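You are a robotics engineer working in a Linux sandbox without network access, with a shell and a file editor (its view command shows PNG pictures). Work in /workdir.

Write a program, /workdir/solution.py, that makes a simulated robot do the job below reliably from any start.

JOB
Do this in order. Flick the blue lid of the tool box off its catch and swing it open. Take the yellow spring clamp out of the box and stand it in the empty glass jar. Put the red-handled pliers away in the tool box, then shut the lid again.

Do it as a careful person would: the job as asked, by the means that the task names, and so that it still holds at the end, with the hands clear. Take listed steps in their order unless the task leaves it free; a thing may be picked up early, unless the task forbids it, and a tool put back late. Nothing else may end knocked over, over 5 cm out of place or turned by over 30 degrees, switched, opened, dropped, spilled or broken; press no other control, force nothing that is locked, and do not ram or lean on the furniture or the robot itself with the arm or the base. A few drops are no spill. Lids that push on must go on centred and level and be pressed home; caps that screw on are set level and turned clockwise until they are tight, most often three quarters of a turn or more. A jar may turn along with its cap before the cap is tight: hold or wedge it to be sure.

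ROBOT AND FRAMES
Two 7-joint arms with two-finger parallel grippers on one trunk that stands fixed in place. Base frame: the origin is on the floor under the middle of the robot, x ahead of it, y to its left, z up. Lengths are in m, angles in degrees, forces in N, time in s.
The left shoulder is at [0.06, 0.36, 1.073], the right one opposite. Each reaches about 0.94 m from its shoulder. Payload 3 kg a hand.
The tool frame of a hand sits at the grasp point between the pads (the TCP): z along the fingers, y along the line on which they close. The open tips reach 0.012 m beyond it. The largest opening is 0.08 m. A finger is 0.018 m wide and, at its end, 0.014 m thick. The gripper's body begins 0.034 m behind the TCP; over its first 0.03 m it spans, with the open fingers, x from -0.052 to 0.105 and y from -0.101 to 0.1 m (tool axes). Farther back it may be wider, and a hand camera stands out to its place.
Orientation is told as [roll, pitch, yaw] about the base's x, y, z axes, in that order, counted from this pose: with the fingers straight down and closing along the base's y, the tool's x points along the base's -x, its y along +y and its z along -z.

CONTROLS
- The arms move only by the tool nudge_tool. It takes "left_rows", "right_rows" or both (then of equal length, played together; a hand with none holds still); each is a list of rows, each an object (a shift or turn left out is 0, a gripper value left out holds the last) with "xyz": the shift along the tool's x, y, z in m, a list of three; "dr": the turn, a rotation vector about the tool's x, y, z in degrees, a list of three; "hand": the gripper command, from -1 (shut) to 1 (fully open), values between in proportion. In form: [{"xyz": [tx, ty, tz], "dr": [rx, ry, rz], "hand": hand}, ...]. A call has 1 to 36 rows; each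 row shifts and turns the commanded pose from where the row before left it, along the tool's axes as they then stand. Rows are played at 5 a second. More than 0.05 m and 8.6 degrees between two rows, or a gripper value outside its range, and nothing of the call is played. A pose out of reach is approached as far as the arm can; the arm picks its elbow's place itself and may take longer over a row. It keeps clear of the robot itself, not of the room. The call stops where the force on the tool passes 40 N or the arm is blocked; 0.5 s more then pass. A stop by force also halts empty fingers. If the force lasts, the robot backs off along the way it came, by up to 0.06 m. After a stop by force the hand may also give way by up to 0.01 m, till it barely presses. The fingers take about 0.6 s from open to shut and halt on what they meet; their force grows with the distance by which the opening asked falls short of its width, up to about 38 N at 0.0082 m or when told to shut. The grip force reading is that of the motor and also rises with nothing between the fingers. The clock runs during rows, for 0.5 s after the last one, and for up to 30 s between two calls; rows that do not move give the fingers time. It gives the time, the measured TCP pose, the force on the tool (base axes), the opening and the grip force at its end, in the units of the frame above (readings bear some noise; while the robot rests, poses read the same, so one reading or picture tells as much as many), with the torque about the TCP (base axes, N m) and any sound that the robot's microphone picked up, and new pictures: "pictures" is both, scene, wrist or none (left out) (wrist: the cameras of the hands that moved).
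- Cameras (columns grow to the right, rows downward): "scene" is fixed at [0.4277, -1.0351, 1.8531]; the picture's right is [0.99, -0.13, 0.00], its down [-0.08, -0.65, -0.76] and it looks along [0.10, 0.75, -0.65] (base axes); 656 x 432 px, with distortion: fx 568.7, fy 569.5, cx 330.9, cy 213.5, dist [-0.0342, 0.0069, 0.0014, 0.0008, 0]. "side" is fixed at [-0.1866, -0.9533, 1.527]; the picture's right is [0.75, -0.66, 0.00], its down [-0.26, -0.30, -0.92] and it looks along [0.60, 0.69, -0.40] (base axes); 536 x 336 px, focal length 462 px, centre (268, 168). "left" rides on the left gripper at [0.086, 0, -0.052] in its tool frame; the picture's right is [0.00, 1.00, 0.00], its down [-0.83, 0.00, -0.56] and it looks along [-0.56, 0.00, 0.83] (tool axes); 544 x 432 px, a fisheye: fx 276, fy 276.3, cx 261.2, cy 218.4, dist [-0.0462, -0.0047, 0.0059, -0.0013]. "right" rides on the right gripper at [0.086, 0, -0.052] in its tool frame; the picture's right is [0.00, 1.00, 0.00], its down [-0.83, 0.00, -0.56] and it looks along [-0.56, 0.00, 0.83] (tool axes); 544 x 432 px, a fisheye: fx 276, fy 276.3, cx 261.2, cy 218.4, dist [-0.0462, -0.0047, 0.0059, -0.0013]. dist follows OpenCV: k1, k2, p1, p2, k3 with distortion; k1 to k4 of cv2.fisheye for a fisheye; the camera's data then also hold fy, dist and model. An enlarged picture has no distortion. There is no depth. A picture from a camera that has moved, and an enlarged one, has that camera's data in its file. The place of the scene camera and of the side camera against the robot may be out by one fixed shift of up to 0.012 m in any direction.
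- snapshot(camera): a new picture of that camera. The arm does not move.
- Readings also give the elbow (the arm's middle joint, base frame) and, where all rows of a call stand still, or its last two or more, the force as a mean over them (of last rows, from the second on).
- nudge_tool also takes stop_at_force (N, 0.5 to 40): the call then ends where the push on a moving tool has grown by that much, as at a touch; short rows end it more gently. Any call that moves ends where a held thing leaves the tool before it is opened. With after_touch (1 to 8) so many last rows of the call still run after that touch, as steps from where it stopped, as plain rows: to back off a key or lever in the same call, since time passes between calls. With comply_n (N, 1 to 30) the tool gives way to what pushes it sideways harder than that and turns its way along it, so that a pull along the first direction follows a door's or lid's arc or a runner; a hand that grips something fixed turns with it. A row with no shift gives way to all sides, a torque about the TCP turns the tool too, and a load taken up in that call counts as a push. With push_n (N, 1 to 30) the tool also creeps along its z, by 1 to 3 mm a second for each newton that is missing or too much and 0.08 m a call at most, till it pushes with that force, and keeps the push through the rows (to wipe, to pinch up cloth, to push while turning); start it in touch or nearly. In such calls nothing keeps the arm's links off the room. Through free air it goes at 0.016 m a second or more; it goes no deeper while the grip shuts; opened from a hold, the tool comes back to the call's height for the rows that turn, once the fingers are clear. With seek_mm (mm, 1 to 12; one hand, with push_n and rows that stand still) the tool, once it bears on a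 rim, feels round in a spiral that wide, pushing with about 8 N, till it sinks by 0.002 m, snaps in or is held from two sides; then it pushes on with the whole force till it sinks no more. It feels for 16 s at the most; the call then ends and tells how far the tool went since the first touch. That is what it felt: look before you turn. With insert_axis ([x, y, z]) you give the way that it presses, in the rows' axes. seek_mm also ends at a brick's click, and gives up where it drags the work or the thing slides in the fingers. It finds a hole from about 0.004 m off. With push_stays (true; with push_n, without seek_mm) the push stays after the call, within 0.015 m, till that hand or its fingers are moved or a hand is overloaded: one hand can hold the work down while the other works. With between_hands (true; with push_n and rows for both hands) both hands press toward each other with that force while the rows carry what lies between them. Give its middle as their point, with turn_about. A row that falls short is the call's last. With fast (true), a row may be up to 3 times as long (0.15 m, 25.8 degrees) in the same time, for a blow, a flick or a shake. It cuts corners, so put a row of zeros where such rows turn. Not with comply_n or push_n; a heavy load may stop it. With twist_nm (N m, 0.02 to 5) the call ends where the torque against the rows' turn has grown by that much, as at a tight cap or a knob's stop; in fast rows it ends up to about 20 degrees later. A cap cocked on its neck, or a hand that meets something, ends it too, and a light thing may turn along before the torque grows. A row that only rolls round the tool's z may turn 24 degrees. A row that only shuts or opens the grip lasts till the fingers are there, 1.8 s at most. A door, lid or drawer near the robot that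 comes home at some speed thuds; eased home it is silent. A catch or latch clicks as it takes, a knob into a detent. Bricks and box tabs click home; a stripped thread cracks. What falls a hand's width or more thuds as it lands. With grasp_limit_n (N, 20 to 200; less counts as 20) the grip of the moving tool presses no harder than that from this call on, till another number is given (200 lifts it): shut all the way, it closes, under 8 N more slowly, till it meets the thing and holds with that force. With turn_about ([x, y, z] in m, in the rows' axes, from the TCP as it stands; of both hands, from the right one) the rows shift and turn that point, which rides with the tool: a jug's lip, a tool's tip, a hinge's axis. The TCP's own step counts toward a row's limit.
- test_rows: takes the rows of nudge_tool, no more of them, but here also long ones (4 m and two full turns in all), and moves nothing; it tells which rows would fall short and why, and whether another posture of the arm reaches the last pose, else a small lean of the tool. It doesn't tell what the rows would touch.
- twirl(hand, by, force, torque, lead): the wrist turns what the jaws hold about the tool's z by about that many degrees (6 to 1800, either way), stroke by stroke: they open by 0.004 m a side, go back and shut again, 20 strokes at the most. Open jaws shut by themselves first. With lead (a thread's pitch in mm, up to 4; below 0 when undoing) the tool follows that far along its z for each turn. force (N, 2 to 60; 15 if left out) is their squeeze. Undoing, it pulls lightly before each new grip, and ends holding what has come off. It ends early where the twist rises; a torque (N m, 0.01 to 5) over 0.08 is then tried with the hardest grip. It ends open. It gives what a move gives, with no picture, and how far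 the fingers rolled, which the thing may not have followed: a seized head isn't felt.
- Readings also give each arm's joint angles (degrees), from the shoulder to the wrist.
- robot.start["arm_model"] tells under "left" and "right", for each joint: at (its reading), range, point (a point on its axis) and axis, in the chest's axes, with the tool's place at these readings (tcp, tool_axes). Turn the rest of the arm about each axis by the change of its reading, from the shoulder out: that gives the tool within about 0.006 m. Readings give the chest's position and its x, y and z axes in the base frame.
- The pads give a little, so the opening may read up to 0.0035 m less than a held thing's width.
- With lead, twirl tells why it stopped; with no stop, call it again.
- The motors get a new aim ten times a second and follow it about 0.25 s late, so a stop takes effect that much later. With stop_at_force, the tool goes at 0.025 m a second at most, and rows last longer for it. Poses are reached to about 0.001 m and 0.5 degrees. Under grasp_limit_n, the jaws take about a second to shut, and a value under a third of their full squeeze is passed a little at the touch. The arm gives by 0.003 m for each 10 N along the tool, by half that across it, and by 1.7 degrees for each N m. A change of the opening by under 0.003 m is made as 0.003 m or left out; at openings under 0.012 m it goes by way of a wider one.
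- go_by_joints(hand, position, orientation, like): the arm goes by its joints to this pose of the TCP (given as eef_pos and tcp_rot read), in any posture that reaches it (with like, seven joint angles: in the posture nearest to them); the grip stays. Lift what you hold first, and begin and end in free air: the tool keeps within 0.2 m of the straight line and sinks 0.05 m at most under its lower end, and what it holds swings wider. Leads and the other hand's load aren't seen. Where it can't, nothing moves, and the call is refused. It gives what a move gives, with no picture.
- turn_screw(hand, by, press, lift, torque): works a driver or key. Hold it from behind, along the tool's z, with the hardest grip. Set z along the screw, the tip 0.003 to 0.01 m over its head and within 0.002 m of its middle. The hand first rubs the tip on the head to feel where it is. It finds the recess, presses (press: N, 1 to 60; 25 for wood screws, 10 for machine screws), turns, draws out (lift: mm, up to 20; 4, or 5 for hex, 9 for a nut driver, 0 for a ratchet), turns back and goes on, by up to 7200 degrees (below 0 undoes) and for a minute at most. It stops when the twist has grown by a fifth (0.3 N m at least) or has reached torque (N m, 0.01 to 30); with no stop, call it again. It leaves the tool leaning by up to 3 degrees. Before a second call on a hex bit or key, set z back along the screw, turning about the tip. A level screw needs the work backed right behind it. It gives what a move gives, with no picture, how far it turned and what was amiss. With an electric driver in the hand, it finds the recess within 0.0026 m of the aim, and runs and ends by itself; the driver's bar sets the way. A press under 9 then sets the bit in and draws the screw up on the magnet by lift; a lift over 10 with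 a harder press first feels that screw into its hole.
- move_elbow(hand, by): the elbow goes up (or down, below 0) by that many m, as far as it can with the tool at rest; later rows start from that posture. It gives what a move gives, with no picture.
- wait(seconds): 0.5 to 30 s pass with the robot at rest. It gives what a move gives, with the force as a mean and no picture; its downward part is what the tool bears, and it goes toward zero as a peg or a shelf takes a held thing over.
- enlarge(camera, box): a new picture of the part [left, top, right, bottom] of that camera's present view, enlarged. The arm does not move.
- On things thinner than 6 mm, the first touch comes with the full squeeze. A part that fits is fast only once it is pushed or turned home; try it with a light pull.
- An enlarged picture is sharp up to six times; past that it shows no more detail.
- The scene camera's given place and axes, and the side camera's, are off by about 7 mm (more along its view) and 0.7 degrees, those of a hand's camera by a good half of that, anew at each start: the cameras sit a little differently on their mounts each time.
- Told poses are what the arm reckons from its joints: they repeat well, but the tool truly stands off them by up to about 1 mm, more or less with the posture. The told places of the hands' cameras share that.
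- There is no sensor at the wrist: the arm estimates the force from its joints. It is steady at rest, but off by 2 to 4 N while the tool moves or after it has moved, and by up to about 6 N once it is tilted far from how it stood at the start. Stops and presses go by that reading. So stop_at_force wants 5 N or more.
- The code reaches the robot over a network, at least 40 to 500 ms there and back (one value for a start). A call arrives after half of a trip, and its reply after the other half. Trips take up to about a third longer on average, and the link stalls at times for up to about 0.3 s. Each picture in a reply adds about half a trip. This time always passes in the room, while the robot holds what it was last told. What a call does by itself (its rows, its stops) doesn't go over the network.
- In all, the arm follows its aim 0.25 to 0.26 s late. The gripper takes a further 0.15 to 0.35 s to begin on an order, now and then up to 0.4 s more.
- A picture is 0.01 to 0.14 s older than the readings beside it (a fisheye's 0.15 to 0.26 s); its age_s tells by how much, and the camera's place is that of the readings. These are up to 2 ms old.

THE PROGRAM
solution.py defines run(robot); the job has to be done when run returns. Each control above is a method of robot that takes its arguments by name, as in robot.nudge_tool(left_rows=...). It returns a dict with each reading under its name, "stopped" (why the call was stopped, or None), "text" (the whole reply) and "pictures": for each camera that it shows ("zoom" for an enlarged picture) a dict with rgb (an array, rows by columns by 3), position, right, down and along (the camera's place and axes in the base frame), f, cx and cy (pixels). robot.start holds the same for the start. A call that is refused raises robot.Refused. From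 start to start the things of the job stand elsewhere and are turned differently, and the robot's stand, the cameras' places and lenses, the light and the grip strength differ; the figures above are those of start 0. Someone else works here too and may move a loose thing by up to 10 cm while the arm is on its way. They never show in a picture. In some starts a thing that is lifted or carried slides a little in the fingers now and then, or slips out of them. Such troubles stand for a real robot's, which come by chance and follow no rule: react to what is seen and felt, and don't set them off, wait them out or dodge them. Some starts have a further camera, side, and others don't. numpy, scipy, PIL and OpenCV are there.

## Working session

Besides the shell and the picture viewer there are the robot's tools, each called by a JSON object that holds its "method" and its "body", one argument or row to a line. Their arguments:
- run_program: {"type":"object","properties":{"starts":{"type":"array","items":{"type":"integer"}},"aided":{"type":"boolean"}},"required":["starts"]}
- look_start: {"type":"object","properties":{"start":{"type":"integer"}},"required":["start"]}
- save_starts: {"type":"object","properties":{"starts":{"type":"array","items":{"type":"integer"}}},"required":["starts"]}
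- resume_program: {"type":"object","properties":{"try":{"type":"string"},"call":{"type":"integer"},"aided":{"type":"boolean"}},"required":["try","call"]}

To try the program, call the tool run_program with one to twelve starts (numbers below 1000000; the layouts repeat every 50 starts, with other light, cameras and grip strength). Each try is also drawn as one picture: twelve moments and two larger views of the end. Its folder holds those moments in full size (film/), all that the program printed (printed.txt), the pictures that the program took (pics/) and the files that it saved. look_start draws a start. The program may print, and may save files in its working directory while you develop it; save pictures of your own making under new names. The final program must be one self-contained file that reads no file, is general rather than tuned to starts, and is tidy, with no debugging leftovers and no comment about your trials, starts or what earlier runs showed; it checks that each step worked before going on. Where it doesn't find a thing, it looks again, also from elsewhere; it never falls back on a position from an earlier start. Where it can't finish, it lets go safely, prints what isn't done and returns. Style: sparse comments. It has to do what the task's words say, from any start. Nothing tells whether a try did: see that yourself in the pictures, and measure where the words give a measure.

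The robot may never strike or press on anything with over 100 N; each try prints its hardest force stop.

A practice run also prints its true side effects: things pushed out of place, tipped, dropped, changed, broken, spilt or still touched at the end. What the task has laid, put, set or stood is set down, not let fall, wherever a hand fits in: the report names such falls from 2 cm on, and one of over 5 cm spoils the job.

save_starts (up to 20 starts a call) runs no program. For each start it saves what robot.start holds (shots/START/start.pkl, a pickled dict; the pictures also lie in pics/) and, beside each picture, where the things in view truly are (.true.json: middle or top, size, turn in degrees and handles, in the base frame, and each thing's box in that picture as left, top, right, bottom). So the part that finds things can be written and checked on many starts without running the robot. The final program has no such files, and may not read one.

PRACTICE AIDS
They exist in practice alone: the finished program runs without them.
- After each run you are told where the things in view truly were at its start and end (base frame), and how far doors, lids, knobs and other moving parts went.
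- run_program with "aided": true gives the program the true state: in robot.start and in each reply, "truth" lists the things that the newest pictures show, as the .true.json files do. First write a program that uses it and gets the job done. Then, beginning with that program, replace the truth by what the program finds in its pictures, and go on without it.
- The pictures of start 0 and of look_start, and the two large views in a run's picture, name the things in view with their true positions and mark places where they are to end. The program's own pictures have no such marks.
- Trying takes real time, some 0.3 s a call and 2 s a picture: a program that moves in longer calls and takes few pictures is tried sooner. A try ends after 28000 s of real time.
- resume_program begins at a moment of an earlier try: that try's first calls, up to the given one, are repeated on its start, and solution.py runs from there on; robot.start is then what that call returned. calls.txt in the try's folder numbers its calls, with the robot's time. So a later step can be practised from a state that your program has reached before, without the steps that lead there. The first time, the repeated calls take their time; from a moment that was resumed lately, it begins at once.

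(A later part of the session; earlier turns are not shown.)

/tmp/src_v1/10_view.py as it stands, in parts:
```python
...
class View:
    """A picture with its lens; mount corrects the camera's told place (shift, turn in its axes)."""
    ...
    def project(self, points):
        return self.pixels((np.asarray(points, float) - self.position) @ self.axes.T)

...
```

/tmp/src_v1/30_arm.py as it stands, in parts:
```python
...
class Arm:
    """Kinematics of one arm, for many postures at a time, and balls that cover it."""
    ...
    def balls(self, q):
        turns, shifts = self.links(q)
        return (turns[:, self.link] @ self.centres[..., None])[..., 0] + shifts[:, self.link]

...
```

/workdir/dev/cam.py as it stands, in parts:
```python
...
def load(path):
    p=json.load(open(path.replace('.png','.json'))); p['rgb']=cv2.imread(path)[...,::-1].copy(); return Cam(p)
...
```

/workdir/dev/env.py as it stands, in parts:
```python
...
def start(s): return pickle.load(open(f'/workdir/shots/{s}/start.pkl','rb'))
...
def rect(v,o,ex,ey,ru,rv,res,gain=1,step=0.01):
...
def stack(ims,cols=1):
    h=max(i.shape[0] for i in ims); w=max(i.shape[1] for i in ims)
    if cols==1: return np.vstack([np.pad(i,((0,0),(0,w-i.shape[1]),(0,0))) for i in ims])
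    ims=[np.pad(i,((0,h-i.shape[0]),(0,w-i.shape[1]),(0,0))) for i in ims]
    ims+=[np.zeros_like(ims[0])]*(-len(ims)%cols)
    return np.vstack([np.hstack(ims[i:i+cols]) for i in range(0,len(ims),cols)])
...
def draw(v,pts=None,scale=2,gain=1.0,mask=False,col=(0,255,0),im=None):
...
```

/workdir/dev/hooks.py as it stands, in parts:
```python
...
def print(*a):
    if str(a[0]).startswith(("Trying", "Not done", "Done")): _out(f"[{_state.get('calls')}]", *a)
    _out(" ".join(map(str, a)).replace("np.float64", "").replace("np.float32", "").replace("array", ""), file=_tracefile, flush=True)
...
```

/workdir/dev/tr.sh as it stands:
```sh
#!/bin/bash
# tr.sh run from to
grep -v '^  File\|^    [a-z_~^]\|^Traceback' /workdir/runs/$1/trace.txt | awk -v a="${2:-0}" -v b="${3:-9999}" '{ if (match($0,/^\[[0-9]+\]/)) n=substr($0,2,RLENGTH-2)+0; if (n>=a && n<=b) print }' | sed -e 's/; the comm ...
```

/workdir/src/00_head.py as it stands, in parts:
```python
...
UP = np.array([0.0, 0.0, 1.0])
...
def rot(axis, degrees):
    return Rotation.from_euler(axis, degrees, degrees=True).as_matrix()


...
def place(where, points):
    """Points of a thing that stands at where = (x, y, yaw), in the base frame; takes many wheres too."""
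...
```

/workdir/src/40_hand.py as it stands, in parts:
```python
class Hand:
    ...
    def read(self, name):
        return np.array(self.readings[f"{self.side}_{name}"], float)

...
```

```bash
cd /workdir && W=230 dev/tr.sh 028_start45 55 115
```

```text
[55] nudge right t=109.0 [0.5733, -0.5066, 1.0829] [-1.2, -59.8, 16.3] F [-0.7, -0.1, -1.7] op 0.0796 0.0 q [-11, -13, -7, 142, 98, 27, -118]
== stow_pliers
== locate
[56] nudge right t=113.2 [0.299, -0.4007, 1.2686] [-0.1, -0.1, 45.0] F [-0.5, -1.9, 0.0] op 0.0796 0.1 q [-28, -56, 9, 134, 8, 101, -67]
 travel right [-26. -55. 8. 133. 7. 101. -65.] True
[57] nudge left t=115.7 [0.5607, 0.3593, 1.1199] [-0.3, 0.2, -0.1] F [-1.8, 0.6, 0.7] op 0.0799 0.1 q [-20, -10, 19, 122, 4, 68, -3]
 travel left [-23. -11. 22. 122. 4. 68. -3.] True
[58] look left 
 > find_lying 15 ['pliers'] (([ 0.6303, 0.2503, 189. ]), (0.9128072))
== hover
== draw_aside
== hover
[59] go_by left t=119.1 [0.5862, 0.3439, 1.0933] [-3.6, -2.0, -22.5] F [-2.4, 1.8, 1.7] op 0.0799 0.0 q [-18, -5, 18, 121, 6, 64, -25]
[60] go_by left t=120.6 [0.6081, 0.3278, 1.0609] [-4.4, -5.2, -44.0] F [-1.5, 1.2, 0.9] op 0.0799 0.1 q [-16, 0, 18, 120, 8, 59, -47]
[61] go_by left t=122.2 [0.6338, 0.3049, 1.0186] [-3.5, -9.2, -62.5] F [-1.1, 0.1, -0.4] op 0.0799 0.1 q [2, 7, 2, 118, 12, 54, -67]
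[62] go_by left t=123.7 [0.6558, 0.2835, 0.9729] [0.1, -12.1, -81.2] F [0.2, 1.0, 1.3] op 0.0799 0.1 q [7, 14, -3, 116, 17, 48, -88]
 travel left [ 9. 14. -4. 116. 17. 48. -87.] True
[63] nudge left t=125.7 [0.6558, 0.2835, 0.9729] [0.1, -12.1, -81.1] F [0.4, 0.8, 1.1] op 0.0198 0.1 q [7, 14, -3, 116, 17, 48, -87]
[64] look left 
 > find_lying 16 ['pliers'] (([ 0.6311, 0.2511, 189.75 ]), (0.86300004))
[65] nudge left t=127.7 [0.6588, 0.2664, 0.8857] [-0.1, -12.1, -80.1] F [-1.1, 0.7, 1.5] op 0.0198 0.0 q [8, 23, -1, 117, 20, 38, -88]
[66] look left 
 > find_lying 17 ['pliers'] (([ 0.6303, 0.2543, 190.125 ]), (0.6382793))
[67] nudge left t=129.5 [0.6588, 0.2644, 0.8609] [-0.1, -12.1, -80.1] F [-0.2, 1.0, 1.1] op 0.0198 0.1 q [7, 26, 0, 117, 20, 35, -89]
[68] nudge left t=131.5 [0.6602, 0.259, 0.837] [-0.2, -12.1, -80.0] F [-1.0, -0.5, 4.1] op 0.0198 0.0 q [7, 29, 1, 116, 21, 33, -89]
[69] nudge left t=135.0 [0.6497, 0.3145, 0.8357] [-0.2, -12.0, -80.1] F [-0.6, 1.7, 0.4] op 0.0198 0.0 q [2, 27, 1, 119, 22, 33, -95] stopped in row 13 (left hand): the force on the tool changed by as much as was asked; the comman
[70] nudge left t=136.7 [0.6452, 0.3431, 0.9721] [-0.1, -12.0, -80.1] F [-1.2, -0.2, 0.3] op 0.0198 0.1 q [1, 12, -2, 119, 16, 48, -92]
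== locate
[71] nudge left t=140.5 [0.561, 0.26, 1.1194] [0.4, -0.2, 0.5] F [-1.4, 0.6, 0.5] op 0.0198 0.0 q [8, -8, 4, 121, 0, 67, 12]
 travel left [ 9. -8. 2. 121. 0. 68. 11.] True
[72] look left pliers: [0.605, 0.308, 0.828] yaw=-155.0 tilt=1 foot=[0.818, 0.837]
 > find_lying 18 ['pliers'] (([ 0.6278, 0.2795, 178.625 ]), (0.48060936))
[73] nudge left t=143.0 [0.621, 0.3595, 1.1201] [0.2, -0.1, 0.2] F [-2.3, -0.4, 0.7] op 0.0198 0.0 q [2, 0, -2, 111, 0, 69, 0]
 travel left [ 2. 1. -3. 111. 0. 69. -0.] True
[74] look left 
 > find_lying 19 ['pliers'] (([ 0.6056, 0.3383, 214.125 ]), (0.48347408))
[75] nudge left t=146.9 [0.6671, -0.0024, 1.0604] [0.2, -0.5, 0.9] F [-1.5, 0.7, 0.4] op 0.0198 0.1 q [23, 30, 10, 78, -6, 72, 35]
 travel left [23. 30. 10. 79. -5. 72. 34.] True
[76] look left 
 > fit_box 20 [] (([0.6694, 0.0015, 0.3577]), (105.01316069758619), (0.8666666666666667))
 > find_lying 20 ['pliers'] (None, 0.0)
 > find_lying 20 ['pliers'] (([ 0.4843, 0.1605, 273.125 ]), (0.3450588))
[77] nudge left t=152.4 [0.62, 0.5, 1.1198] [-0.2, -39.8, 90.3] F [-1.8, -0.6, 1.4] op 0.0198 0.0 q [10, 2, -13, 114, -43, 68, 105]
 travel left [ 11. 2. -14. 113. -43. 68. 105.] True
[78] look left 
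 > find_lying 21 ['pliers'] (None, 0.0)
[79] nudge left t=156.2 [0.4641, 0.4006, 1.1419] [4.1, -21.2, 66.6] F [-1.9, 0.5, 2.6] op 0.0198 0.1 q [14, -30, -9, 140, -28, 70, 83] the left forearm leant on something, up to 59 N stops so far: 1 stopped in row 7 (left hand): t
Trying to put the pliers in the box: the left arm stopped in row 7 (left hand): the arm was blocked (forearm on something outside).
== stow_pliers
== locate
[80] nudge left t=159.8 [0.6213, 0.3607, 1.1208] [-0.1, 0.2, -0.2] F [-0.8, 1.0, 1.2] op 0.0198 0.0 q [26, 1, -26, 110, 0, 69, -1] stops so far: 1
 travel left [ 29. 1. -30. 111. 0. 69. -0.] True
[81] look left 
 > find_lying 22 ['pliers'] (([ 0.6637, 0.2452, -1.125 ]), (0.46101704))
[82] nudge left t=164.5 [0.6645, 0.0025, 1.0605] [-0.1, -0.1, 0.6] F [-1.3, -0.7, 0.2] op 0.0198 0.1 q [41, 29, -13, 80, 7, 72, 27] stops so far: 1
 travel left [ 40. 29. -13. 80. 6. 72. 28.] True
[83] look left 
 > fit_box 23 [] (([0.6695, 0.0026, 0.3915]), (105.01563317535539), (0.8428571428571429))
 > find_lying 23 ['pliers'] (None, 0.0)
 > find_lying 23 ['pliers'] (([ 0.4821, 0.1647, 271.625 ]), (0.32156655))
[84] nudge left t=169.3 [0.6217, 0.502, 1.1205] [0.0, -39.6, 89.9] F [-1.3, -0.2, 2.1] op 0.0198 0.1 q [32, 3, -36, 114, -42, 67, 104] stops so far: 1
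 travel left [ 37. 3. -41. 114. -42. 67. 104.] True
[85] look left 
 > find_lying 24 ['pliers'] (None, 0.0)
[86] nudge left t=174.0 [0.6215, 0.2612, 1.1203] [0.1, -0.1, -0.2] F [0.0, 0.5, -0.3] op 0.0198 0.1 q [38, 2, -29, 109, 1, 69, 9] stops so far: 1
 travel left [ 41. 2. -32. 109. 1. 69. 9.] True
[87] look left 
 > find_lying 25 ['pliers'] (([ 0.6287, 0.2793, 178.625 ]), (0.48261872))
[88] go_by left t=177.5 [0.4521, 0.3344, 1.251] [13.3, -3.9, -6.4] F [-1.7, 0.2, 0.6] op 0.0198 0.1 q [11, -32, 0, 125, -14, 84, 6] stops so far: 1
[89] go_by left t=179.1 [0.4063, 0.3229, 1.2326] [9.2, -5.8, 9.6] F [-1.6, 0.2, 1.9] op 0.0198 0.0 q [16, -39, -3, 132, -13, 86, 25] the left forearm leant on something, up to 34 N hardest press of base, trunk or arm so far: 32 N 
Trying to put the pliers in the box: the left arm stopped (left hand): the arm was blocked (forearm on something outside).
== stow_pliers
== locate
[90] nudge left t=182.0 [0.6216, 0.3596, 1.1212] [0.0, -0.1, -0.2] F [-1.3, -0.1, -0.3] op 0.0198 0.0 q [16, 0, -16, 110, 0, 69, 0] the left forearm leant on something, up to 14 N hardest press of base, trunk or arm so far: 32 N s
 travel left [ 18. 1. -18. 111. 0. 69. -0.] True
[91] look left 
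 > find_lying 26 ['pliers'] (([ 0.4728, 0.4319, 271.625 ]), (0.46207872))
[92] nudge left t=186.0 [0.663, 0.0014, 1.063] [0.1, 0.0, -0.1] F [-1.9, 0.6, 0.9] op 0.0198 0.0 q [34, 29, -4, 80, 2, 72, 30] hardest press of base, trunk or arm so far: 32 N stops so far: 2
[93] nudge left t=186.9 [0.6643, 0.0032, 1.0588] [0.0, 0.0, 0.3] F [-3.0, -1.4, 2.6] op 0.0198 0.0 q [34, 29, -4, 80, 2, 71, 30] hardest press of base, trunk or arm so far: 32 N stops so far: 2
 travel left [33. 29. -3. 80. 1. 71. 30.] True
[94] look left 
 > fit_box 27 [] (([0.6696, 0.0027, 0.3767]), (104.99004070849281), (0.8142857142857143))
 > find_lying 27 ['pliers'] (None, 0.0)
 > find_lying 27 ['pliers'] (([ 0.4832, 0.164 , 271.25 ]), (0.33064866))
[95] nudge left t=191.7 [0.6194, 0.5013, 1.1172] [-0.1, -39.7, 90.4] F [-1.6, -1.3, 1.7] op 0.0198 0.0 q [23, 2, -26, 114, -42, 68, 105] hardest press of base, trunk or arm so far: 32 N stops so far: 2
[96] nudge left t=192.7 [0.6216, 0.5006, 1.1192] [0.1, -39.8, 89.7] F [-2.0, -0.8, 1.5] op 0.0198 0.0 q [23, 2, -26, 114, -42, 68, 104] hardest press of base, trunk or arm so far: 32 N stops so far: 2
 travel left [ 27. 3. -30. 113. -42. 68. 104.] True
[97] look left 
 > find_lying 28 ['pliers'] (None, 0.0)
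[98] nudge left t=197.3 [0.6199, 0.26, 1.1189] [-0.3, 0.0, -0.4] F [-1.8, 1.4, 0.8] op 0.0198 0.1 q [30, 2, -20, 109, 1, 69, 9] hardest press of base, trunk or arm so far: 32 N stops so far: 2
 travel left [ 32. 2. -22. 109. 1. 69. 9.] True
[99] look left 
 > find_lying 29 ['pliers'] (([ 0.6291, 0.28 , 178.625 ]), (0.48558226))
[100] go_by left t=200.9 [0.3889, 0.2866, 1.1616] [20.7, -4.1, 20.2] F [-1.0, -0.7, 0.7] op 0.0198 0.2 q [15, -34, 6, 137, -15, 87, 43] hardest press of base, trunk or arm so far: 32 N stops so far: 2
[101] go_by left t=202.3 [0.3522, 0.2952, 1.1679] [12.7, -5.7, 31.5] F [-2.0, 0.1, 1.7] op 0.0198 0.1 q [18, -44, 2, 143, -11, 87, 52] the left forearm leant on something, up to 77 N hardest press of base, trunk or arm so far: 32 
Trying to put the pliers in the box: the left arm stopped (left hand): the arm was blocked.
== stow_pliers
== locate
[102] nudge left t=204.0 [0.3629, 0.2977, 1.1679] [12.1, -5.1, 29.9] F [-2.2, 0.1, 1.4] op 0.0198 0.1 q [18, -42, 1, 142, -11, 86, 50] the left forearm leant on something, up to 26 N hardest press of base, trunk or arm so far: 32 
Trying to put the pliers in the box: the left arm stopped in row 2 (left hand): the arm was blocked (forearm on something outside).
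== stow_pliers
== locate
[103] nudge left t=205.7 [0.3741, 0.3011, 1.1661] [11.4, -4.6, 28.8] F [-1.8, 0.7, 2.1] op 0.0198 0.0 q [18, -41, 0, 141, -11, 85, 48] the left forearm leant on something, up to 23 N hardest press of base, trunk or arm so far: 32 
Trying to put the pliers in the box: the left arm stopped in row 2 (left hand): the arm was blocked.
== stow_pliers
== locate
[104] nudge left t=208.5 [0.6213, 0.3607, 1.1212] [0.2, -0.3, -0.2] F [-1.3, 0.9, 0.4] op 0.0198 0.1 q [18, 0, -18, 111, 0, 69, 0] hardest press of base, trunk or arm so far: 32 N stops so far: 5
 travel left [ 20. 1. -21. 111. 0. 69. -0.] True
[105] look left 
 > find_lying 30 ['pliers'] (([ 0.6295, 0.2807, 178.625 ]), (0.4813124))
[106] nudge left t=212.5 [0.6649, 0.0024, 1.0607] [0.0, -0.2, 0.5] F [0.5, 1.7, 1.5] op 0.0198 0.1 q [36, 29, -7, 80, 3, 72, 29] hardest press of base, trunk or arm so far: 32 N stops so far: 5
 travel left [34. 29. -5. 80. 2. 71. 30.] True
[107] look left 
 > fit_box 31 [] (([0.6694, 0.0018, 0.3261]), (105.0063499380283), (0.8552631578947368))
 > find_lying 31 ['pliers'] (None, 0.0)
 > find_lying 31 ['pliers'] (([ 0.4832, 0.1636, 271.625 ]), (0.3344791))
[108] nudge left t=217.3 [0.6212, 0.501, 1.1216] [-0.3, -40.0, 89.9] F [-1.8, -1.2, 3.5] op 0.0198 0.1 q [26, 2, -29, 114, -42, 68, 104] hardest press of base, trunk or arm so far: 32 N stops so far: 5
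 travel left [ 30. 3. -33. 114. -42. 68. 104.] True
[109] look left 
 > find_lying 32 ['pliers'] (None, 0.0)
[110] nudge left t=221.9 [0.6212, 0.2606, 1.1213] [0.0, -0.2, -0.3] F [-1.1, 2.4, -0.1] op 0.0198 0.1 q [32, 2, -23, 109, 1, 69, 9] hardest press of base, trunk or arm so far: 32 N stops so far: 5
 travel left [ 34. 2. -25. 109. 1. 69. 9.] True
[111] look left 
 > find_lying 33 ['pliers'] (([ 0.6295, 0.2796, 178.25 ]), (0.48375514))
[112] go_by left t=225.5 [0.505, 0.352, 1.3925] [-13.5, -30.6, 24.4] F [-0.8, 0.4, 0.1] op 0.0198 0.1 q [13, -35, -8, 116, -8, 66, 27] hardest press of base, trunk or arm so far: 32 N stops so far: 5
[113] go_by left t=227.6 [0.4855, 0.3419, 1.3676] [-13.6, -26.5, 26.3] F [-1.3, 2.7, 2.2] op 0.0198 0.0 q [10, -37, -4, 120, -5, 68, 29] the left forearm leant on something, up to 22 N hardest press of base, trunk or arm so far: 3
Trying to put the pliers in the box: the left arm stopped (left hand): the arm was blocked (forearm on something outside).
== let_go
[114] nudge left t=229.8 [0.3, 0.2996, 1.2698] [0.1, -0.1, 45.2] F [0.3, 0.4, 0.1] op 0.0198 0.0 q [4, -54, 5, 133, 4, 100, 53] hardest press of base, trunk or arm so far: 32 N stops so far: 6
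 travel left [ 5. -54. 4. 133. 4. 100. 54.] True
Not done: put the pliers in the box, shut the lid.
```

View /workdir/runs/028_start45/film.png

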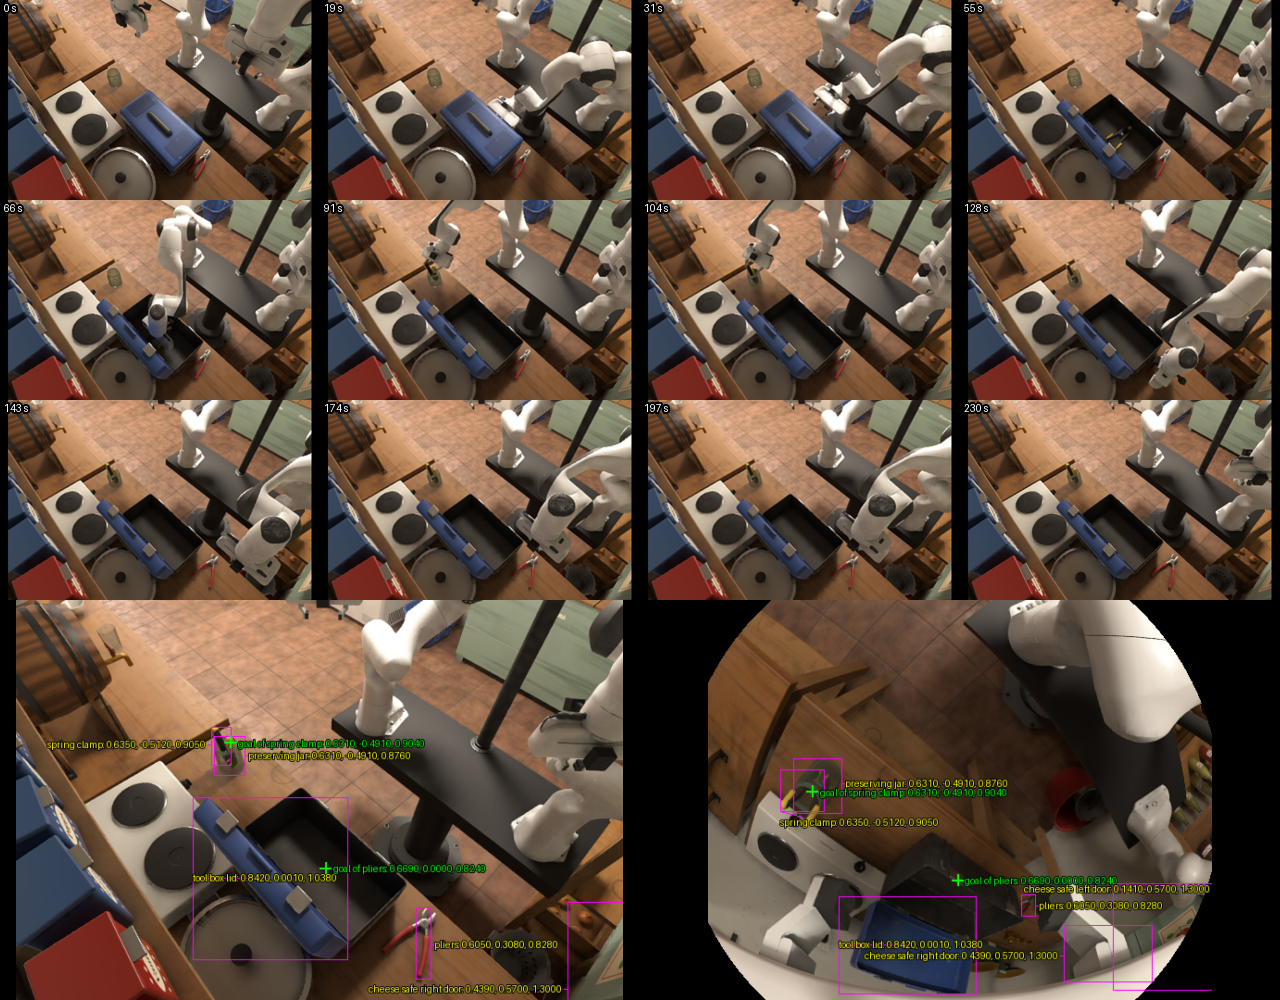

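```bash
cd /workdir && cat dev/env.py dev/logs.py dev/build.sh; grep -n "leant" runs/028_start45/trace.txt | cut -c1-700 | head -4; cat runs/028_start45/printed.txt | head -30; ls shots | head -3; ls shots/45 shots/45/pics
```

```text
import pickle,json,glob,sys,time
for f in sorted(glob.glob('/workdir/src/[0-8]*.py')): exec(compile(open(f).read(),f,'exec'))
np.set_printoptions(precision=4,suppress=True,linewidth=200)
def loadpic(path):
    p=json.load(open(path.replace('.png','.json'))); p['rgb']=cv2.imread(path)[...,::-1].copy(); return p
def start(s): return pickle.load(open(f'/workdir/shots/{s}/start.pkl','rb'))
def mounts(s):
    st=start(s); return {h:find_mount(st['pictures'][h],st[h+'_opening'])[0] for h in HANDS}
def rect(v,o,ex,ey,ru,rv,res,gain=1,step=0.01):
    us=np.arange(ru[0],ru[1],res*np.sign(ru[1]-ru[0])); vs=np.arange(rv[0],rv[1],res*np.sign(rv[1]-rv[0]))
    g=np.array(o)+us[None,:,None]*np.array(ex)+vs[:,None,None]*np.array(ey)
    uv=v.project(g).astype(np.float32)
    im=cv2.remap(v.rgb,uv[...,0],uv[...,1],cv2.INTER_CUBIC)
    im=np.clip(255*(im[...,::-1]/255.*gain)**0.7,0,255).astype(np.uint8).copy()
    U=[(i,a) for a in np.arange(-1,1.5,step) for i in [np.abs(us-a).argmin()] if abs(us[i]-a)<res]
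    V=[(i,a) for a in np.arange(-1,1.5,step) for i in [np.abs(vs-a).argmin()] if abs(vs[i]-a)<res]
    for i,a in U:
        cv2.putText(im,'%d'%round(a*1000),(int(i)-10,12),0,0.33,(0,255,255))
        for j,b in V: im[j,i]=(0,255,255)
    for j,b in V: cv2.putText(im,'%d'%round(b*1000),(1,int(j)+4),0,0.33,(0,255,255))
    return im
def stack(ims,cols=1):
    h=max(i.shape[0] for i in ims); w=max(i.shape[1] for i in ims)
    if cols==1: return np.vstack([np.pad(i,((0,0),(0,w-i.shape[1]),(0,0))) for i in ims])
    ims=[np.pad(i,((0,h-i.shape[0]),(0,w-i.shape[1]),(0,0))) for i in ims]
    ims+=[np.zeros_like(ims[0])]*(-len(ims)%cols)
    return np.vstack([np.hstack(ims[i:i+cols]) for i in range(0,len(ims),cols)])
def tool_pose(view):
    """tool pose from the told camera place"""
    R=view.axes.T@CAMERA_AXES
    u,_,v=np.linalg.svd(R); R=u@v
    return view.position-R@CAMERA_PLACE,R
_m={}
def wview(path,s,opening=0.08):
    h='left' if 'left' in path else 'right'
    if s not in _m: _m[s]=mounts(s)
    p=loadpic(path); pose=tool_pose(View(p)); v=View(p,_m[s][h]); v.mask_gripper(pose,opening); v.pose=pose; return v
def draw(v,pts=None,scale=2,gain=1.0,mask=False,col=(0,255,0),im=None):
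    if im is None:
        im=np.clip(255*(v.rgb[...,::-1]/255.*gain)**0.7,0,255).astype(np.uint8)
        if mask: im=(im*(0.5+0.5*v.open[...,None])).astype(np.uint8)
        im=cv2.resize(im,None,fx=scale,fy=scale,interpolation=cv2.INTER_CUBIC)
    if pts is not None:
        for u in v.project(np.reshape(pts,(-1,3))):
            if np.abs(u).max()<2000: cv2.circle(im,tuple(((u+0.5)*scale-0.5).round().astype(int).tolist()),1,col,-1)
    return im
exec(open('/workdir/dev/env.py').read())
def load_log(run):
    d=glob.glob(f'/workdir/runs/{run}*')[0] if not run.startswith('/') else run
    L=pickle.load(open(d+'/log.pkl','rb')); V={}; C=[]
    for e in L:
        if e[0]=='view':
            i=e[2]; p=dict(i['picture']); p['rgb']=cv2.imdecode(p['rgb'],1)
            v=View(p,i['mount']); v.mask_gripper(i['pose'],i['opening']); v.pose=i['pose']; v.truth=i['truth']; v.opening=i['opening']; v.picture=p; v.mount=i['mount']; v.side=i['side']; V[e[1]]=v
        else: C.append(e)
    return V,C
def true_box(T):
    l=T['tool box lid']; ax=l['axis']; yaw=np.degrees(np.arctan2(-ax[0],ax[1])); c=place([*l['pivot'][:2],yaw],[-0.106,0,0])
    return np.array([*c[:2],yaw]),l['now']
#!/bin/bash
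cd /workdir
cat src/[0-8]*.py > solution.py
if [ "$1" != final ]; then cat dev/hooks.py >> solution.py; [ -n "$1" ] && cat "$1" >> solution.py; fi
python -c "import ast;ast.parse(open('solution.py').read())" && wc -l solution.py
135:[79] nudge left t=156.2 [0.4641, 0.4006, 1.1419] [4.1, -21.2, 66.6] F [-1.9, 0.5, 2.6] op 0.0198 0.1 q [14, -30, -9, 140, -28, 70, 83] the left forearm leant on something, up to 59 N stops so far: 1 stopped in row 7 (left hand): the arm was blocked (forearm on something outside); the commanded pose is now the measured one
158:[89] go_by left t=179.1 [0.4063, 0.3229, 1.2326] [9.2, -5.8, 9.6] F [-1.6, 0.2, 1.9] op 0.0198 0.0 q [16, -39, -3, 132, -13, 86, 25] the left forearm leant on something, up to 34 N hardest press of base, trunk or arm so far: 32 N stops so far: 2 stopped (left hand): the arm was blocked (forearm on something outside); the commanded pose is now the measured one
162:[90] nudge left t=182.0 [0.6216, 0.3596, 1.1212] [0.0, -0.1, -0.2] F [-1.3, -0.1, -0.3] op 0.0198 0.0 q [16, 0, -16, 110, 0, 69, 0] the left forearm leant on something, up to 14 N hardest press of base, trunk or arm so far: 32 N stops so far: 2
183:[101] go_by left t=202.3 [0.3522, 0.2952, 1.1679] [12.7, -5.7, 31.5] F [-2.0, 0.1, 1.7] op 0.0198 0.1 q [18, -44, 2, 143, -11, 87, 52] the left forearm leant on something, up to 77 N hardest press of base, trunk or arm so far: 32 N stops so far: 3 stopped (left hand): the arm was blocked; the commanded pose is now the measured one
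[79] Trying to put the pliers in the box: the left arm stopped in row 7 (left hand): the arm was blocked (forearm on something outside); the commanded pose is now the measured one.
[89] Trying to put the pliers in the box: the left arm stopped (left hand): the arm was blocked (forearm on something outside); the commanded pose is now the measured one.
[101] Trying to put the pliers in the box: the left arm stopped (left hand): the arm was blocked; the commanded pose is now the measured one.
[102] Trying to put the pliers in the box: the left arm stopped in row 2 (left hand): the arm was blocked (forearm on something outside); the commanded pose is now the measured one.
[103] Trying to put the pliers in the box: the left arm stopped in row 2 (left hand): the arm was blocked; the commanded pose is now the measured one.
[113] Trying to put the pliers in the box: the left arm stopped (left hand): the arm was blocked (forearm on something outside); the commanded pose is now the measured one.
[114] Not done: put the pliers in the box, shut the lid.
0
1
10
shots/45:
pics
start.pkl

shots/45/pics:
000_left.json
000_left.png
000_left.true.json
000_right.json
000_right.png
000_right.true.json
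000_scene.json
000_scene.png
000_scene.true.json
000_side.json
000_side.png
000_side.true.json
```

{"method": "look_start", "body": {
  "start": 45
}}

```text
clock: 0.0
left_eef_pos: [0.4505, 0.1806, 1.3584]
left_tcp_rot: [0.0, 0.0, 0.0]
left_ft_force: [0.0, 0.0, 0.0]
left_wrist_torque: [0.0, 0.0, 0.0]
left_opening: 0.0799
left_finger_force: 0.0
left_joint angles: [11.3, -17.5, 10.2, 94.3, 3.1, 103.0, 21.7]
left_elbow: [0.0402, 0.3489, 1.3989]
right_eef_pos: [0.5861, -0.2809, 1.3301]
right_tcp_rot: [0.0, 0.1, -0.1]
right_ft_force: [0.0, 0.0, 0.0]
right_wrist_torque: [0.0, 0.0, 0.0]
right_opening: 0.0799
right_finger_force: 0.1
right_joint angles: [5.4, -0.4, 3.1, 80.4, 0.0, 100.0, 8.6]
right_elbow: [0.1398, -0.3482, 1.39]
chest position: [0.0, -0.0001, 1.0731]
chest axes: [[1.0, 0.0, 0.0], [0.0, 1.0, 0.0], [0.0, 0.0, 1.0]]
pictures: runs/029_start45/pics/000_scene.png, runs/029_start45/pics/000_right.png, runs/029_start45/pics/000_left.png, runs/029_start45/pics/000_side.png
```

View /workdir/runs/029_start45/pics/000_scene.png

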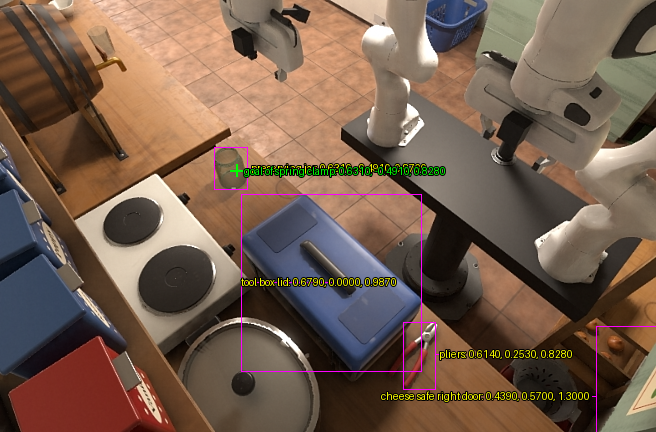

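View /workdir/runs/029_start45/pics/000_side.png

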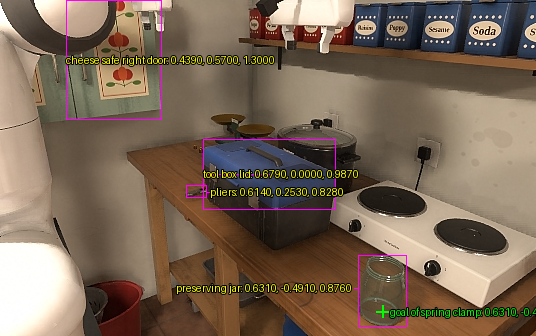

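```bash
cd /workdir && python - <<'E'
exec(open('dev/env.py').read())
for f in ('scene','side','left'):
    for t in json.load(open(f'shots/45/pics/000_{f}.true.json')):
        if 'cheese' in t['name']: print(f,t)
st=start(45); arm=Arm(st,'left')
for q in ([14,-30,-9,140,-28,70,83],[16,-39,-3,132,-13,86,25],[18,-44,2,143,-11,87,52],[18,-41,0,141,-11,85,48],[10,-37,-4,120,-5,68,29],[4,-54,5,133,4,100,53],[11,-32,0,125,-14,84,6],[15,-34,6,137,-15,87,43],[13,-35,-8,116,-8,66,27]):
    b=arm.balls(np.array(q,float))[0]
    print(q); print(np.c_[b,arm.radii][:11].round(3).tolist())
E
```

```text
Traceback (most recent call last):
  File "<stdin>", line 4, in <module>
TypeError: string indices must be integers, not 'str'
```

```bash
cd /workdir && python - <<'E'
exec(open('dev/env.py').read())
for f in ('scene','side','left'):
    d=json.load(open(f'shots/45/pics/000_{f}.true.json'))
    L=d if isinstance(d,list) else [v for v in d.values() if isinstance(v,list)][0]
    for t in L:
        if isinstance(t,dict) and 'cheese' in t['name']: print(f,t)
st=start(45); arm=Arm(st,'left')
for q in ([14,-30,-9,140,-28,70,83],[16,-39,-3,132,-13,86,25],[18,-44,2,143,-11,87,52],[18,-41,0,141,-11,85,48],[10,-37,-4,120,-5,68,29],[4,-54,5,133,4,100,53],[11,-32,0,125,-14,84,6],[15,-34,6,137,-15,87,43],[13,-35,-8,116,-8,66,27]):
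    b=arm.balls(np.array(q,float))[0]
    print(q); print('   ',np.c_[b,arm.radii][:11].round(3).tolist())
E
cat runs/028_start45/calls.txt | sed -n 78,82p | cut -c1-400; ls runs/028_start45 runs/028_start45/film
```

```text
scene {'name': 'cheese safe right door', 'centre': [0.439, 0.57, 1.3], 'handles': [[0.33, 0.533, 1.25]], 'moves': 'turns', 'axis': [0.0, 0.0, 1.0], 'pivot': [0.587, 0.562, 1.05], 'now': 0.0, 'shut_open': [0.0, 95.0], 'box': [596, 326, 666, 438]}
side {'name': 'cheese safe right door', 'centre': [0.439, 0.57, 1.3], 'handles': [[0.33, 0.533, 1.25]], 'moves': 'turns', 'axis': [0.0, 0.0, 1.0], 'pivot': [0.587, 0.562, 1.05], 'now': 0.0, 'shut_open': [0.0, 95.0], 'box': [66, 0, 161, 119]}
left {'name': 'cheese safe right door', 'centre': [0.439, 0.57, 1.3], 'handles': [[0.33, 0.533, 1.25]], 'moves': 'turns', 'axis': [0.0, 0.0, 1.0], 'pivot': [0.587, 0.562, 1.05], 'now': 0.0, 'shut_open': [0.0, 95.0], 'box': [419, 14, 542, 378]}
[14, -30, -9, 140, -28, 70, 83]
    [[-0.061, 0.39, 1.29, 0.068], [-0.028, 0.339, 1.392, 0.064], [-0.022, 0.394, 1.388, 0.064], [-0.016, 0.448, 1.383, 0.064], [0.095, 0.384, 1.432, 0.064], [0.161, 0.38, 1.41, 0.06], [0.229, 0.412, 1.406, 0.05], [0.284, 0.437, 1.401, 0.036], [0.332, 0.435, 1.386, 0.038], [0.385, 0.419, 1.361, 0.054], [0.372, 0.374, 1.343, 0.055]]
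[16, -39, -3, 132, -13, 86, 25]
    [[-0.091, 0.403, 1.267, 0.068], [-0.081, 0.348, 1.372, 0.064], [-0.068, 0.401, 1.371, 0.064], [-0.055, 0.455, 1.369, 0.064], [0.028, 0.38, 1.448, 0.064], [0.097, 0.369, 1.445, 0.06], [0.166, 0.397, 1.451, 0.05], [0.223, 0.418, 1.455, 0.036], [0.273, 0.411, 1.453, 0.038], [0.328, 0.388, 1.448, 0.054], [0.316, 0.34, 1.438, 0.055]]
[18, -44, 2, 143, -11, 87, 52]
    [[-0.105, 0.414, 1.253, 0.068], [-0.112, 0.355, 1.356, 0.064], [-0.093, 0.407, 1.358, 0.064], [-0.075, 0.459, 1.359, 0.064], [0.006, 0.37, 1.424, 0.064], [0.073, 0.352, 1.415, 0.06], [0.145, 0.373, 1.415, 0.05], [0.204, 0.389, 1.414, 0.036], [0.252, 0.377, 1.407, 0.038], [0.305, 0.349, 1.396, 0.054], [0.287, 0.303, 1.385, 0.055]]
[18, -41, 0, 141, -11, 85, 48]
    [[-0.096, 0.411, 1.262, 0.068], [-0.095, 0.352, 1.366, 0.064], [-0.078, 0.405, 1.366, 0.064], [-0.061, 0.457, 1.366, 0.064], [0.024, 0.372, 1.431, 0.064], [0.091, 0.355, 1.419, 0.06], [0.162, 0.378, 1.417, 0.05], [0.221, 0.395, 1.415, 0.036], [0.269, 0.385, 1.408, 0.038], [0.322, 0.357, 1.395, 0.054], [0.305, 0.311, 1.386, 0.055]]
[10, -37, -4, 120, -5, 68, 29]
    [[-0.088, 0.386, 1.273, 0.068], [-0.068, 0.333, 1.377, 0.064], [-0.062, 0.387, 1.375, 0.064], [-0.055, 0.442, 1.373, 0.064], [0.022, 0.381, 1.468, 0.064], [0.091, 0.378, 1.477, 0.06], [0.155, 0.416, 1.486, 0.05], [0.208, 0.445, 1.494, 0.036], [0.258, 0.445, 1.5, 0.038], [0.316, 0.428, 1.507, 0.054], [0.311, 0.378, 1.504, 0.055]]
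[4, -54, 5, 133, 4, 100, 53]
    [[-0.142, 0.374, 1.22, 0.068], [-0.154, 0.313, 1.321, 0.064], [-0.147, 0.367, 1.325, 0.064], [-0.141, 0.422, 1.329, 0.064], [-0.072, 0.351, 1.424, 0.064], [-0.003, 0.347, 1.437, 0.06], [0.061, 0.383, 1.448, 0.05], [0.114, 0.411, 1.458, 0.036], [0.164, 0.41, 1.467, 0.038], [0.221, 0.392, 1.479, 0.054], [0.214, 0.342, 1.479, 0.055]]
[11, -32, 0, 125, -14, 84, 6]
    [[-0.07, 0.385, 1.285, 0.068], [-0.046, 0.325, 1.385, 0.064], [-0.036, 0.378, 1.385, 0.064], [-0.025, 0.432, 1.385, 0.064], [0.061, 0.36, 1.462, 0.064], [0.13, 0.351, 1.46, 0.06], [0.198, 0.382, 1.468, 0.05], [0.254, 0.406, 1.473, 0.036], [0.304, 0.401, 1.472, 0.038], [0.361, 0.381, 1.466, 0.054], [0.351, 0.333, 1.454, 0.055]]
[15, -34, 6, 137, -15, 87, 43]
    [[-0.075, 0.396, 1.28, 0.068], [-0.066, 0.328, 1.378, 0.064], [-0.047, 0.38, 1.381, 0.064], [-0.028, 0.431, 1.384, 0.064], [0.055, 0.339, 1.44, 0.064], [0.121, 0.321, 1.425, 0.06], [0.194, 0.341, 1.426, 0.05], [0.253, 0.355, 1.425, 0.036], [0.301, 0.344, 1.415, 0.038], [0.352, 0.316, 1.399, 0.054], [0.333, 0.272, 1.383, 0.055]]
[13, -35, -8, 116, -8, 66, 27]
    [[-0.08, 0.392, 1.278, 0.068], [-0.055, 0.342, 1.383, 0.064], [-0.049, 0.397, 1.379, 0.064], [-0.043, 0.451, 1.374, 0.064], [0.032, 0.395, 1.474, 0.064], [0.101, 0.393, 1.485, 0.06], [0.164, 0.432, 1.497, 0.05], [0.217, 0.462, 1.507, 0.036], [0.266, 0.462, 1.514, 0.038], [0.324, 0.446, 1.523, 0.054], [0.32, 0.397, 1.52, 0.055]]
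78 152.6 s snapshot
79 156.2 s nudge_tool
80 159.8 s nudge_tool
81 160.0 s snapshot
82 164.5 s nudge_tool
runs/028_start45:
calls.txt
film
film.png
log.pkl
pics
printed.txt
solution.py
trace.txt

runs/028_start45/film:
00_0s.png
01_19s.png
02_31s.png
03_55s.png
04_66s.png
05_91s.png
06_104s.png
07_128s.png
08_143s.png
09_174s.png
10_197s.png
11_230s.png
```

```bash
cd /workdir && python - <<'E'
exec(open('dev/env.py').read())
# which scene/side pictures show the place (-0.07,0.52,1.36) in the box frame of start 45?
ims=[]
for s in range(50):
    st=start(s)
    d=json.load(open(f'shots/{s}/pics/000_scene.true.json'))
    L=d if isinstance(d,list) else [v for v in d.values() if isinstance(v,list)][0]
    T={t['name']:t for t in L}
    if 'tool box lid' not in T: continue
    l=T['tool box lid']; ax=l['axis']; yaw=np.degrees(np.arctan2(-ax[0],ax[1])); c=place([*l['pivot'][:2],yaw],[-0.106,0,0]); box=np.array([*c[:2],yaw])
    P=place(box,[-0.07-0.679,0.52,1.36])
    for cam in ('scene','side'):
        if cam not in st['pictures']: continue
        v=View(st['pictures'][cam]); uv=v.project(P); r=(P-v.position)@v.axes[2]
        if r>0 and 20<uv[0]<v.rgb.shape[1]-20 and 20<uv[1]<v.rgb.shape[0]-20:
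            print(s,cam,box.round(3),uv.round(),v.position.round(2))
            im=draw(v,P,scale=1,col=(0,0,255)); cv2.circle(im,tuple(uv.round().astype(int).tolist()),8,(0,0,255)); cv2.putText(im,f'{s}{cam}',(5,20),0,0.6,(0,255,255)); ims.append(im)
if ims: cv2.imwrite('/tmp/a.png',stack(ims[:6],2))
E
```

```text
1 side [ 0.68  0.05 -0.  ] [122. 121.] [-1.28 -1.9   1.94]
3 scene [ 0.73  0.   -0.  ] [89. 66.] [ 0.15 -1.36  2.04]
4 side [ 0.68  0.05 -0.  ] [139. 114.] [-0.63 -2.52  1.74]
5 side [ 0.63  0.   -0.  ] [75. 53.] [-0.   -1.46  1.8 ]
6 side [ 0.63  0.   -0.  ] [73. 79.] [-0.08 -1.54  1.55]
8 side [ 0.63  0.   -0.  ] [75. 76.] [-0.03 -1.48  1.49]
9 side [ 0.68  0.   -0.  ] [57. 76.] [-0.14 -1.39  1.55]
11 side [ 0.68  0.   -0.  ] [57. 56.] [-0.19 -1.52  1.7 ]
13 side [ 0.68  0.   -0.  ] [90. 41.] [ 0.48 -1.02  1.27]
15 side [ 0.68  0.   -0.  ] [29. 65.] [ 0.17 -1.18  1.32]
16 side [ 0.68  0.   -0.  ] [122.  85.] [-0.07 -2.06  1.95]
18 side [ 0.63  0.   -0.  ] [73. 67.] [ 0.05 -1.43  1.68]
20 side [ 0.68  0.   -0.  ] [37. 77.] [-0.34 -1.44  1.46]
21 side [ 0.68  0.   -0.  ] [75. 77.] [-0.02 -1.5   1.58]
22 side [ 0.73  0.05 -0.  ] [80. 61.] [ 0.02 -1.51  1.73]
23 side [ 0.68  0.05 -0.  ] [62. 72.] [-0.08 -1.47  1.74]
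24 side [ 0.58  0.   -0.  ] [63. 62.] [-0.21 -1.43  1.76]
27 side [ 0.68  0.   -0.  ] [71. 58.] [ 0.34 -1.27  1.29]
28 side [ 0.73  0.   -0.  ] [56. 68.] [-0.1  -1.46  1.71]
29 side [ 0.68  0.   -0.  ] [78. 78.] [ 0.01 -1.55  1.52]
30 side [ 0.63  0.   -0.  ] [51. 89.] [-0.36 -1.39  1.44]
31 scene [ 0.68  0.   -0.  ] [33. 21.] [ 0.19 -1.17  1.76]
31 side [ 0.68  0.   -0.  ] [57. 79.] [-0.21 -1.56  1.53]
32 side [ 0.68  0.05 -0.  ] [57. 37.] [ 0.35 -1.14  1.47]
34 side [ 0.68  0.   -0.  ] [64. 76.] [-0.09 -1.55  1.55]
35 side [ 0.68  0.05 -0.  ] [44. 86.] [-0.33 -1.28  1.34]
36 side [ 0.68  0.   -0.  ] [28. 75.] [-0.39 -1.31  1.59]
39 side [ 0.63  0.   -0.  ] [82. 99.] [-0.72 -1.83  1.7 ]
49 side [ 0.68  0.   -0.  ] [48. 79.] [-0.25 -1.36  1.42]
```

```bash
cd /workdir && python - <<'E'
exec(open('dev/env.py').read())
ims=[]
for s,cam in ((1,'side'),(4,'side'),(16,'side'),(39,'side'),(3,'scene'),(13,'side')):
    st=start(s)
    d=json.load(open(f'shots/{s}/pics/000_scene.true.json'))
    L=d if isinstance(d,list) else [v for v in d.values() if isinstance(v,list)][0]
    T={t['name']:t for t in L}
    l=T['tool box lid']; ax=l['axis']; yaw=np.degrees(np.arctan2(-ax[0],ax[1])); c=place([*l['pivot'][:2],yaw],[-0.106,0,0]); box=np.array([*c[:2],yaw])
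    P=place(box,[-0.07-0.679,0.52,1.36])
    v=View(st['pictures'][cam]); uv=v.project(P)
    im=draw(v,P,scale=2,col=(0,0,255)); cv2.circle(im,tuple((2*uv).round().astype(int).tolist()),8,(0,0,255)); im=im[:450,:600].copy(); cv2.putText(im,f'{s}{cam}',(5,20),0,0.6,(0,255,255)); ims.append(im)
cv2.imwrite('/tmp/a.png',stack(ims,2))
E
```

```text
(no output)
```

View /tmp/a.png

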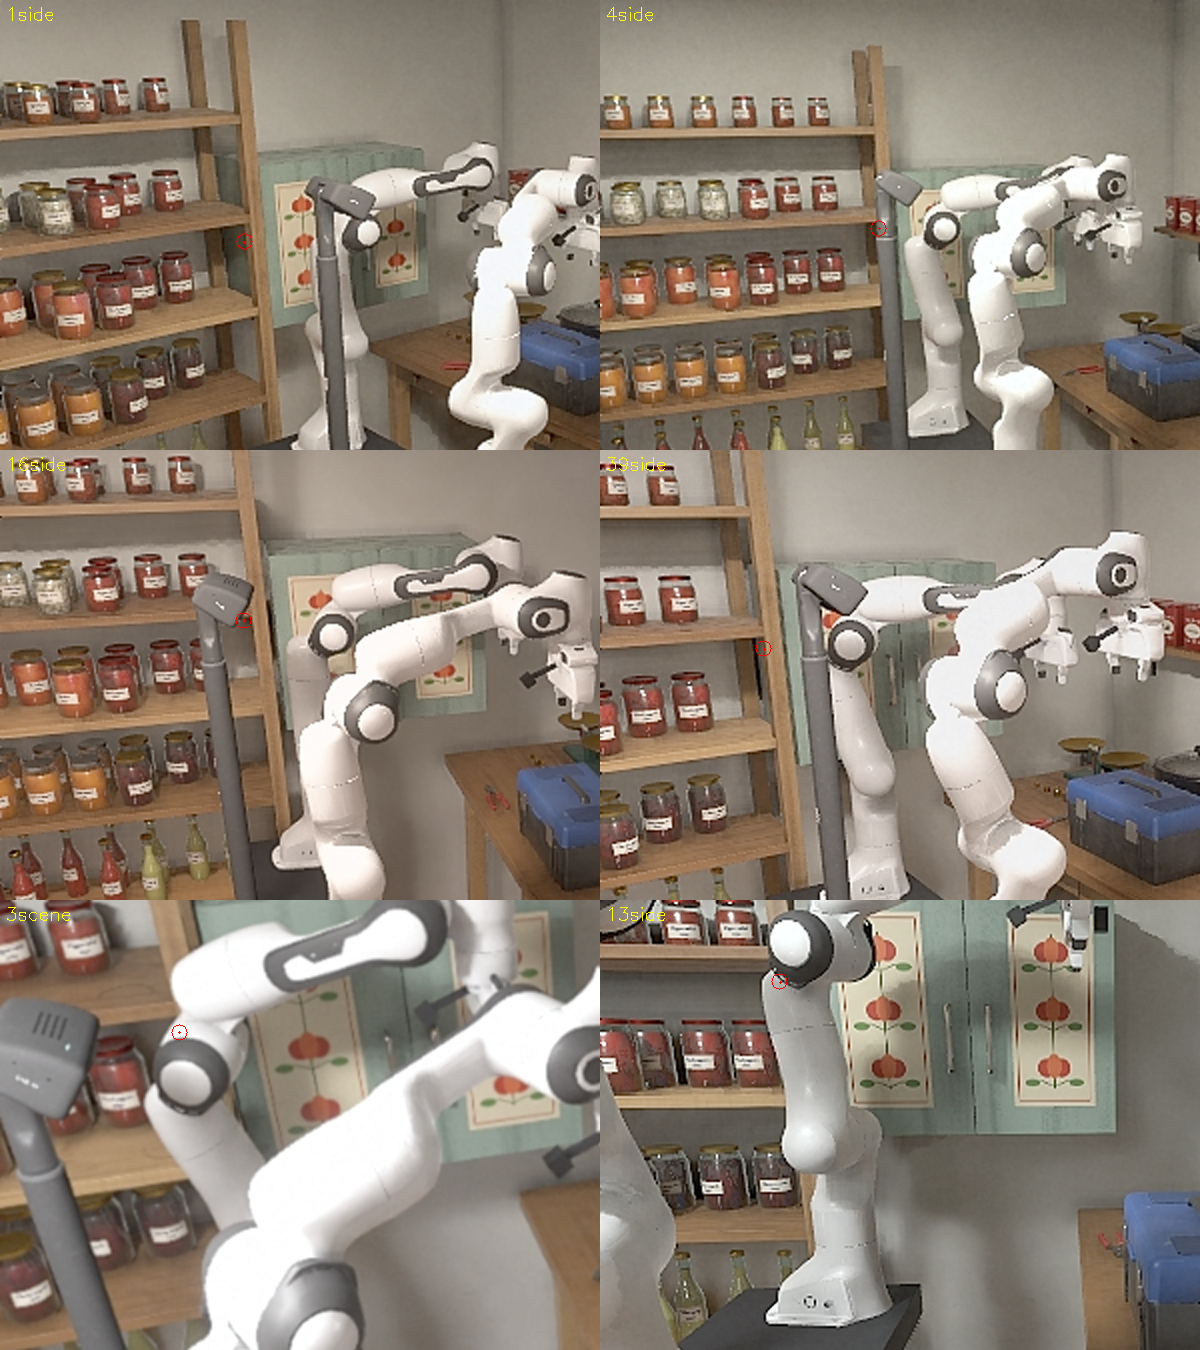

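```bash
cd /workdir && cat >> dev/env.py <<'E'
def things(s,cam='scene'):
    d=json.load(open(f'/workdir/shots/{s}/pics/000_{cam}.true.json'))
    L=d if isinstance(d,list) else [v for v in d.values() if isinstance(v,list)][0]
    return {t['name']:t for t in L}
def all_things(s):
    T={}
    for cam in ('side','scene','left','right'):
        try: T.update(things(s,cam))
        except FileNotFoundError: pass
    return T
def start_box(s):
    l=all_things(s)['tool box lid']; ax=l['axis']; yaw=np.degrees(np.arctan2(-ax[0],ax[1])); c=place([*l['pivot'][:2],yaw],[-0.106,0,0]); return np.array([*c[:2],yaw])
E
python - <<'E'
exec(open('dev/env.py').read())
ims=[]
for y in (0.46,0.5):
  for s,cam in ((1,'side'),(39,'side'),(16,'side'),(13,'side'),(3,'scene')):
    st=start(s); box=start_box(s); v=View(st['pictures'][cam])
    im=rect(v,place(box,[0,y,0]),rot('z',box[2])@[1,0,0],UP,(-0.95,-0.55),(1.8,0.7),0.0017,step=0.05)
    cv2.putText(im,f'{s} y={y}',(40,40),0,0.5,(0,0,255)); ims.append(im)
cv2.imwrite('/tmp/a.png',stack(ims,5))
E
```

```text
(no output)
```

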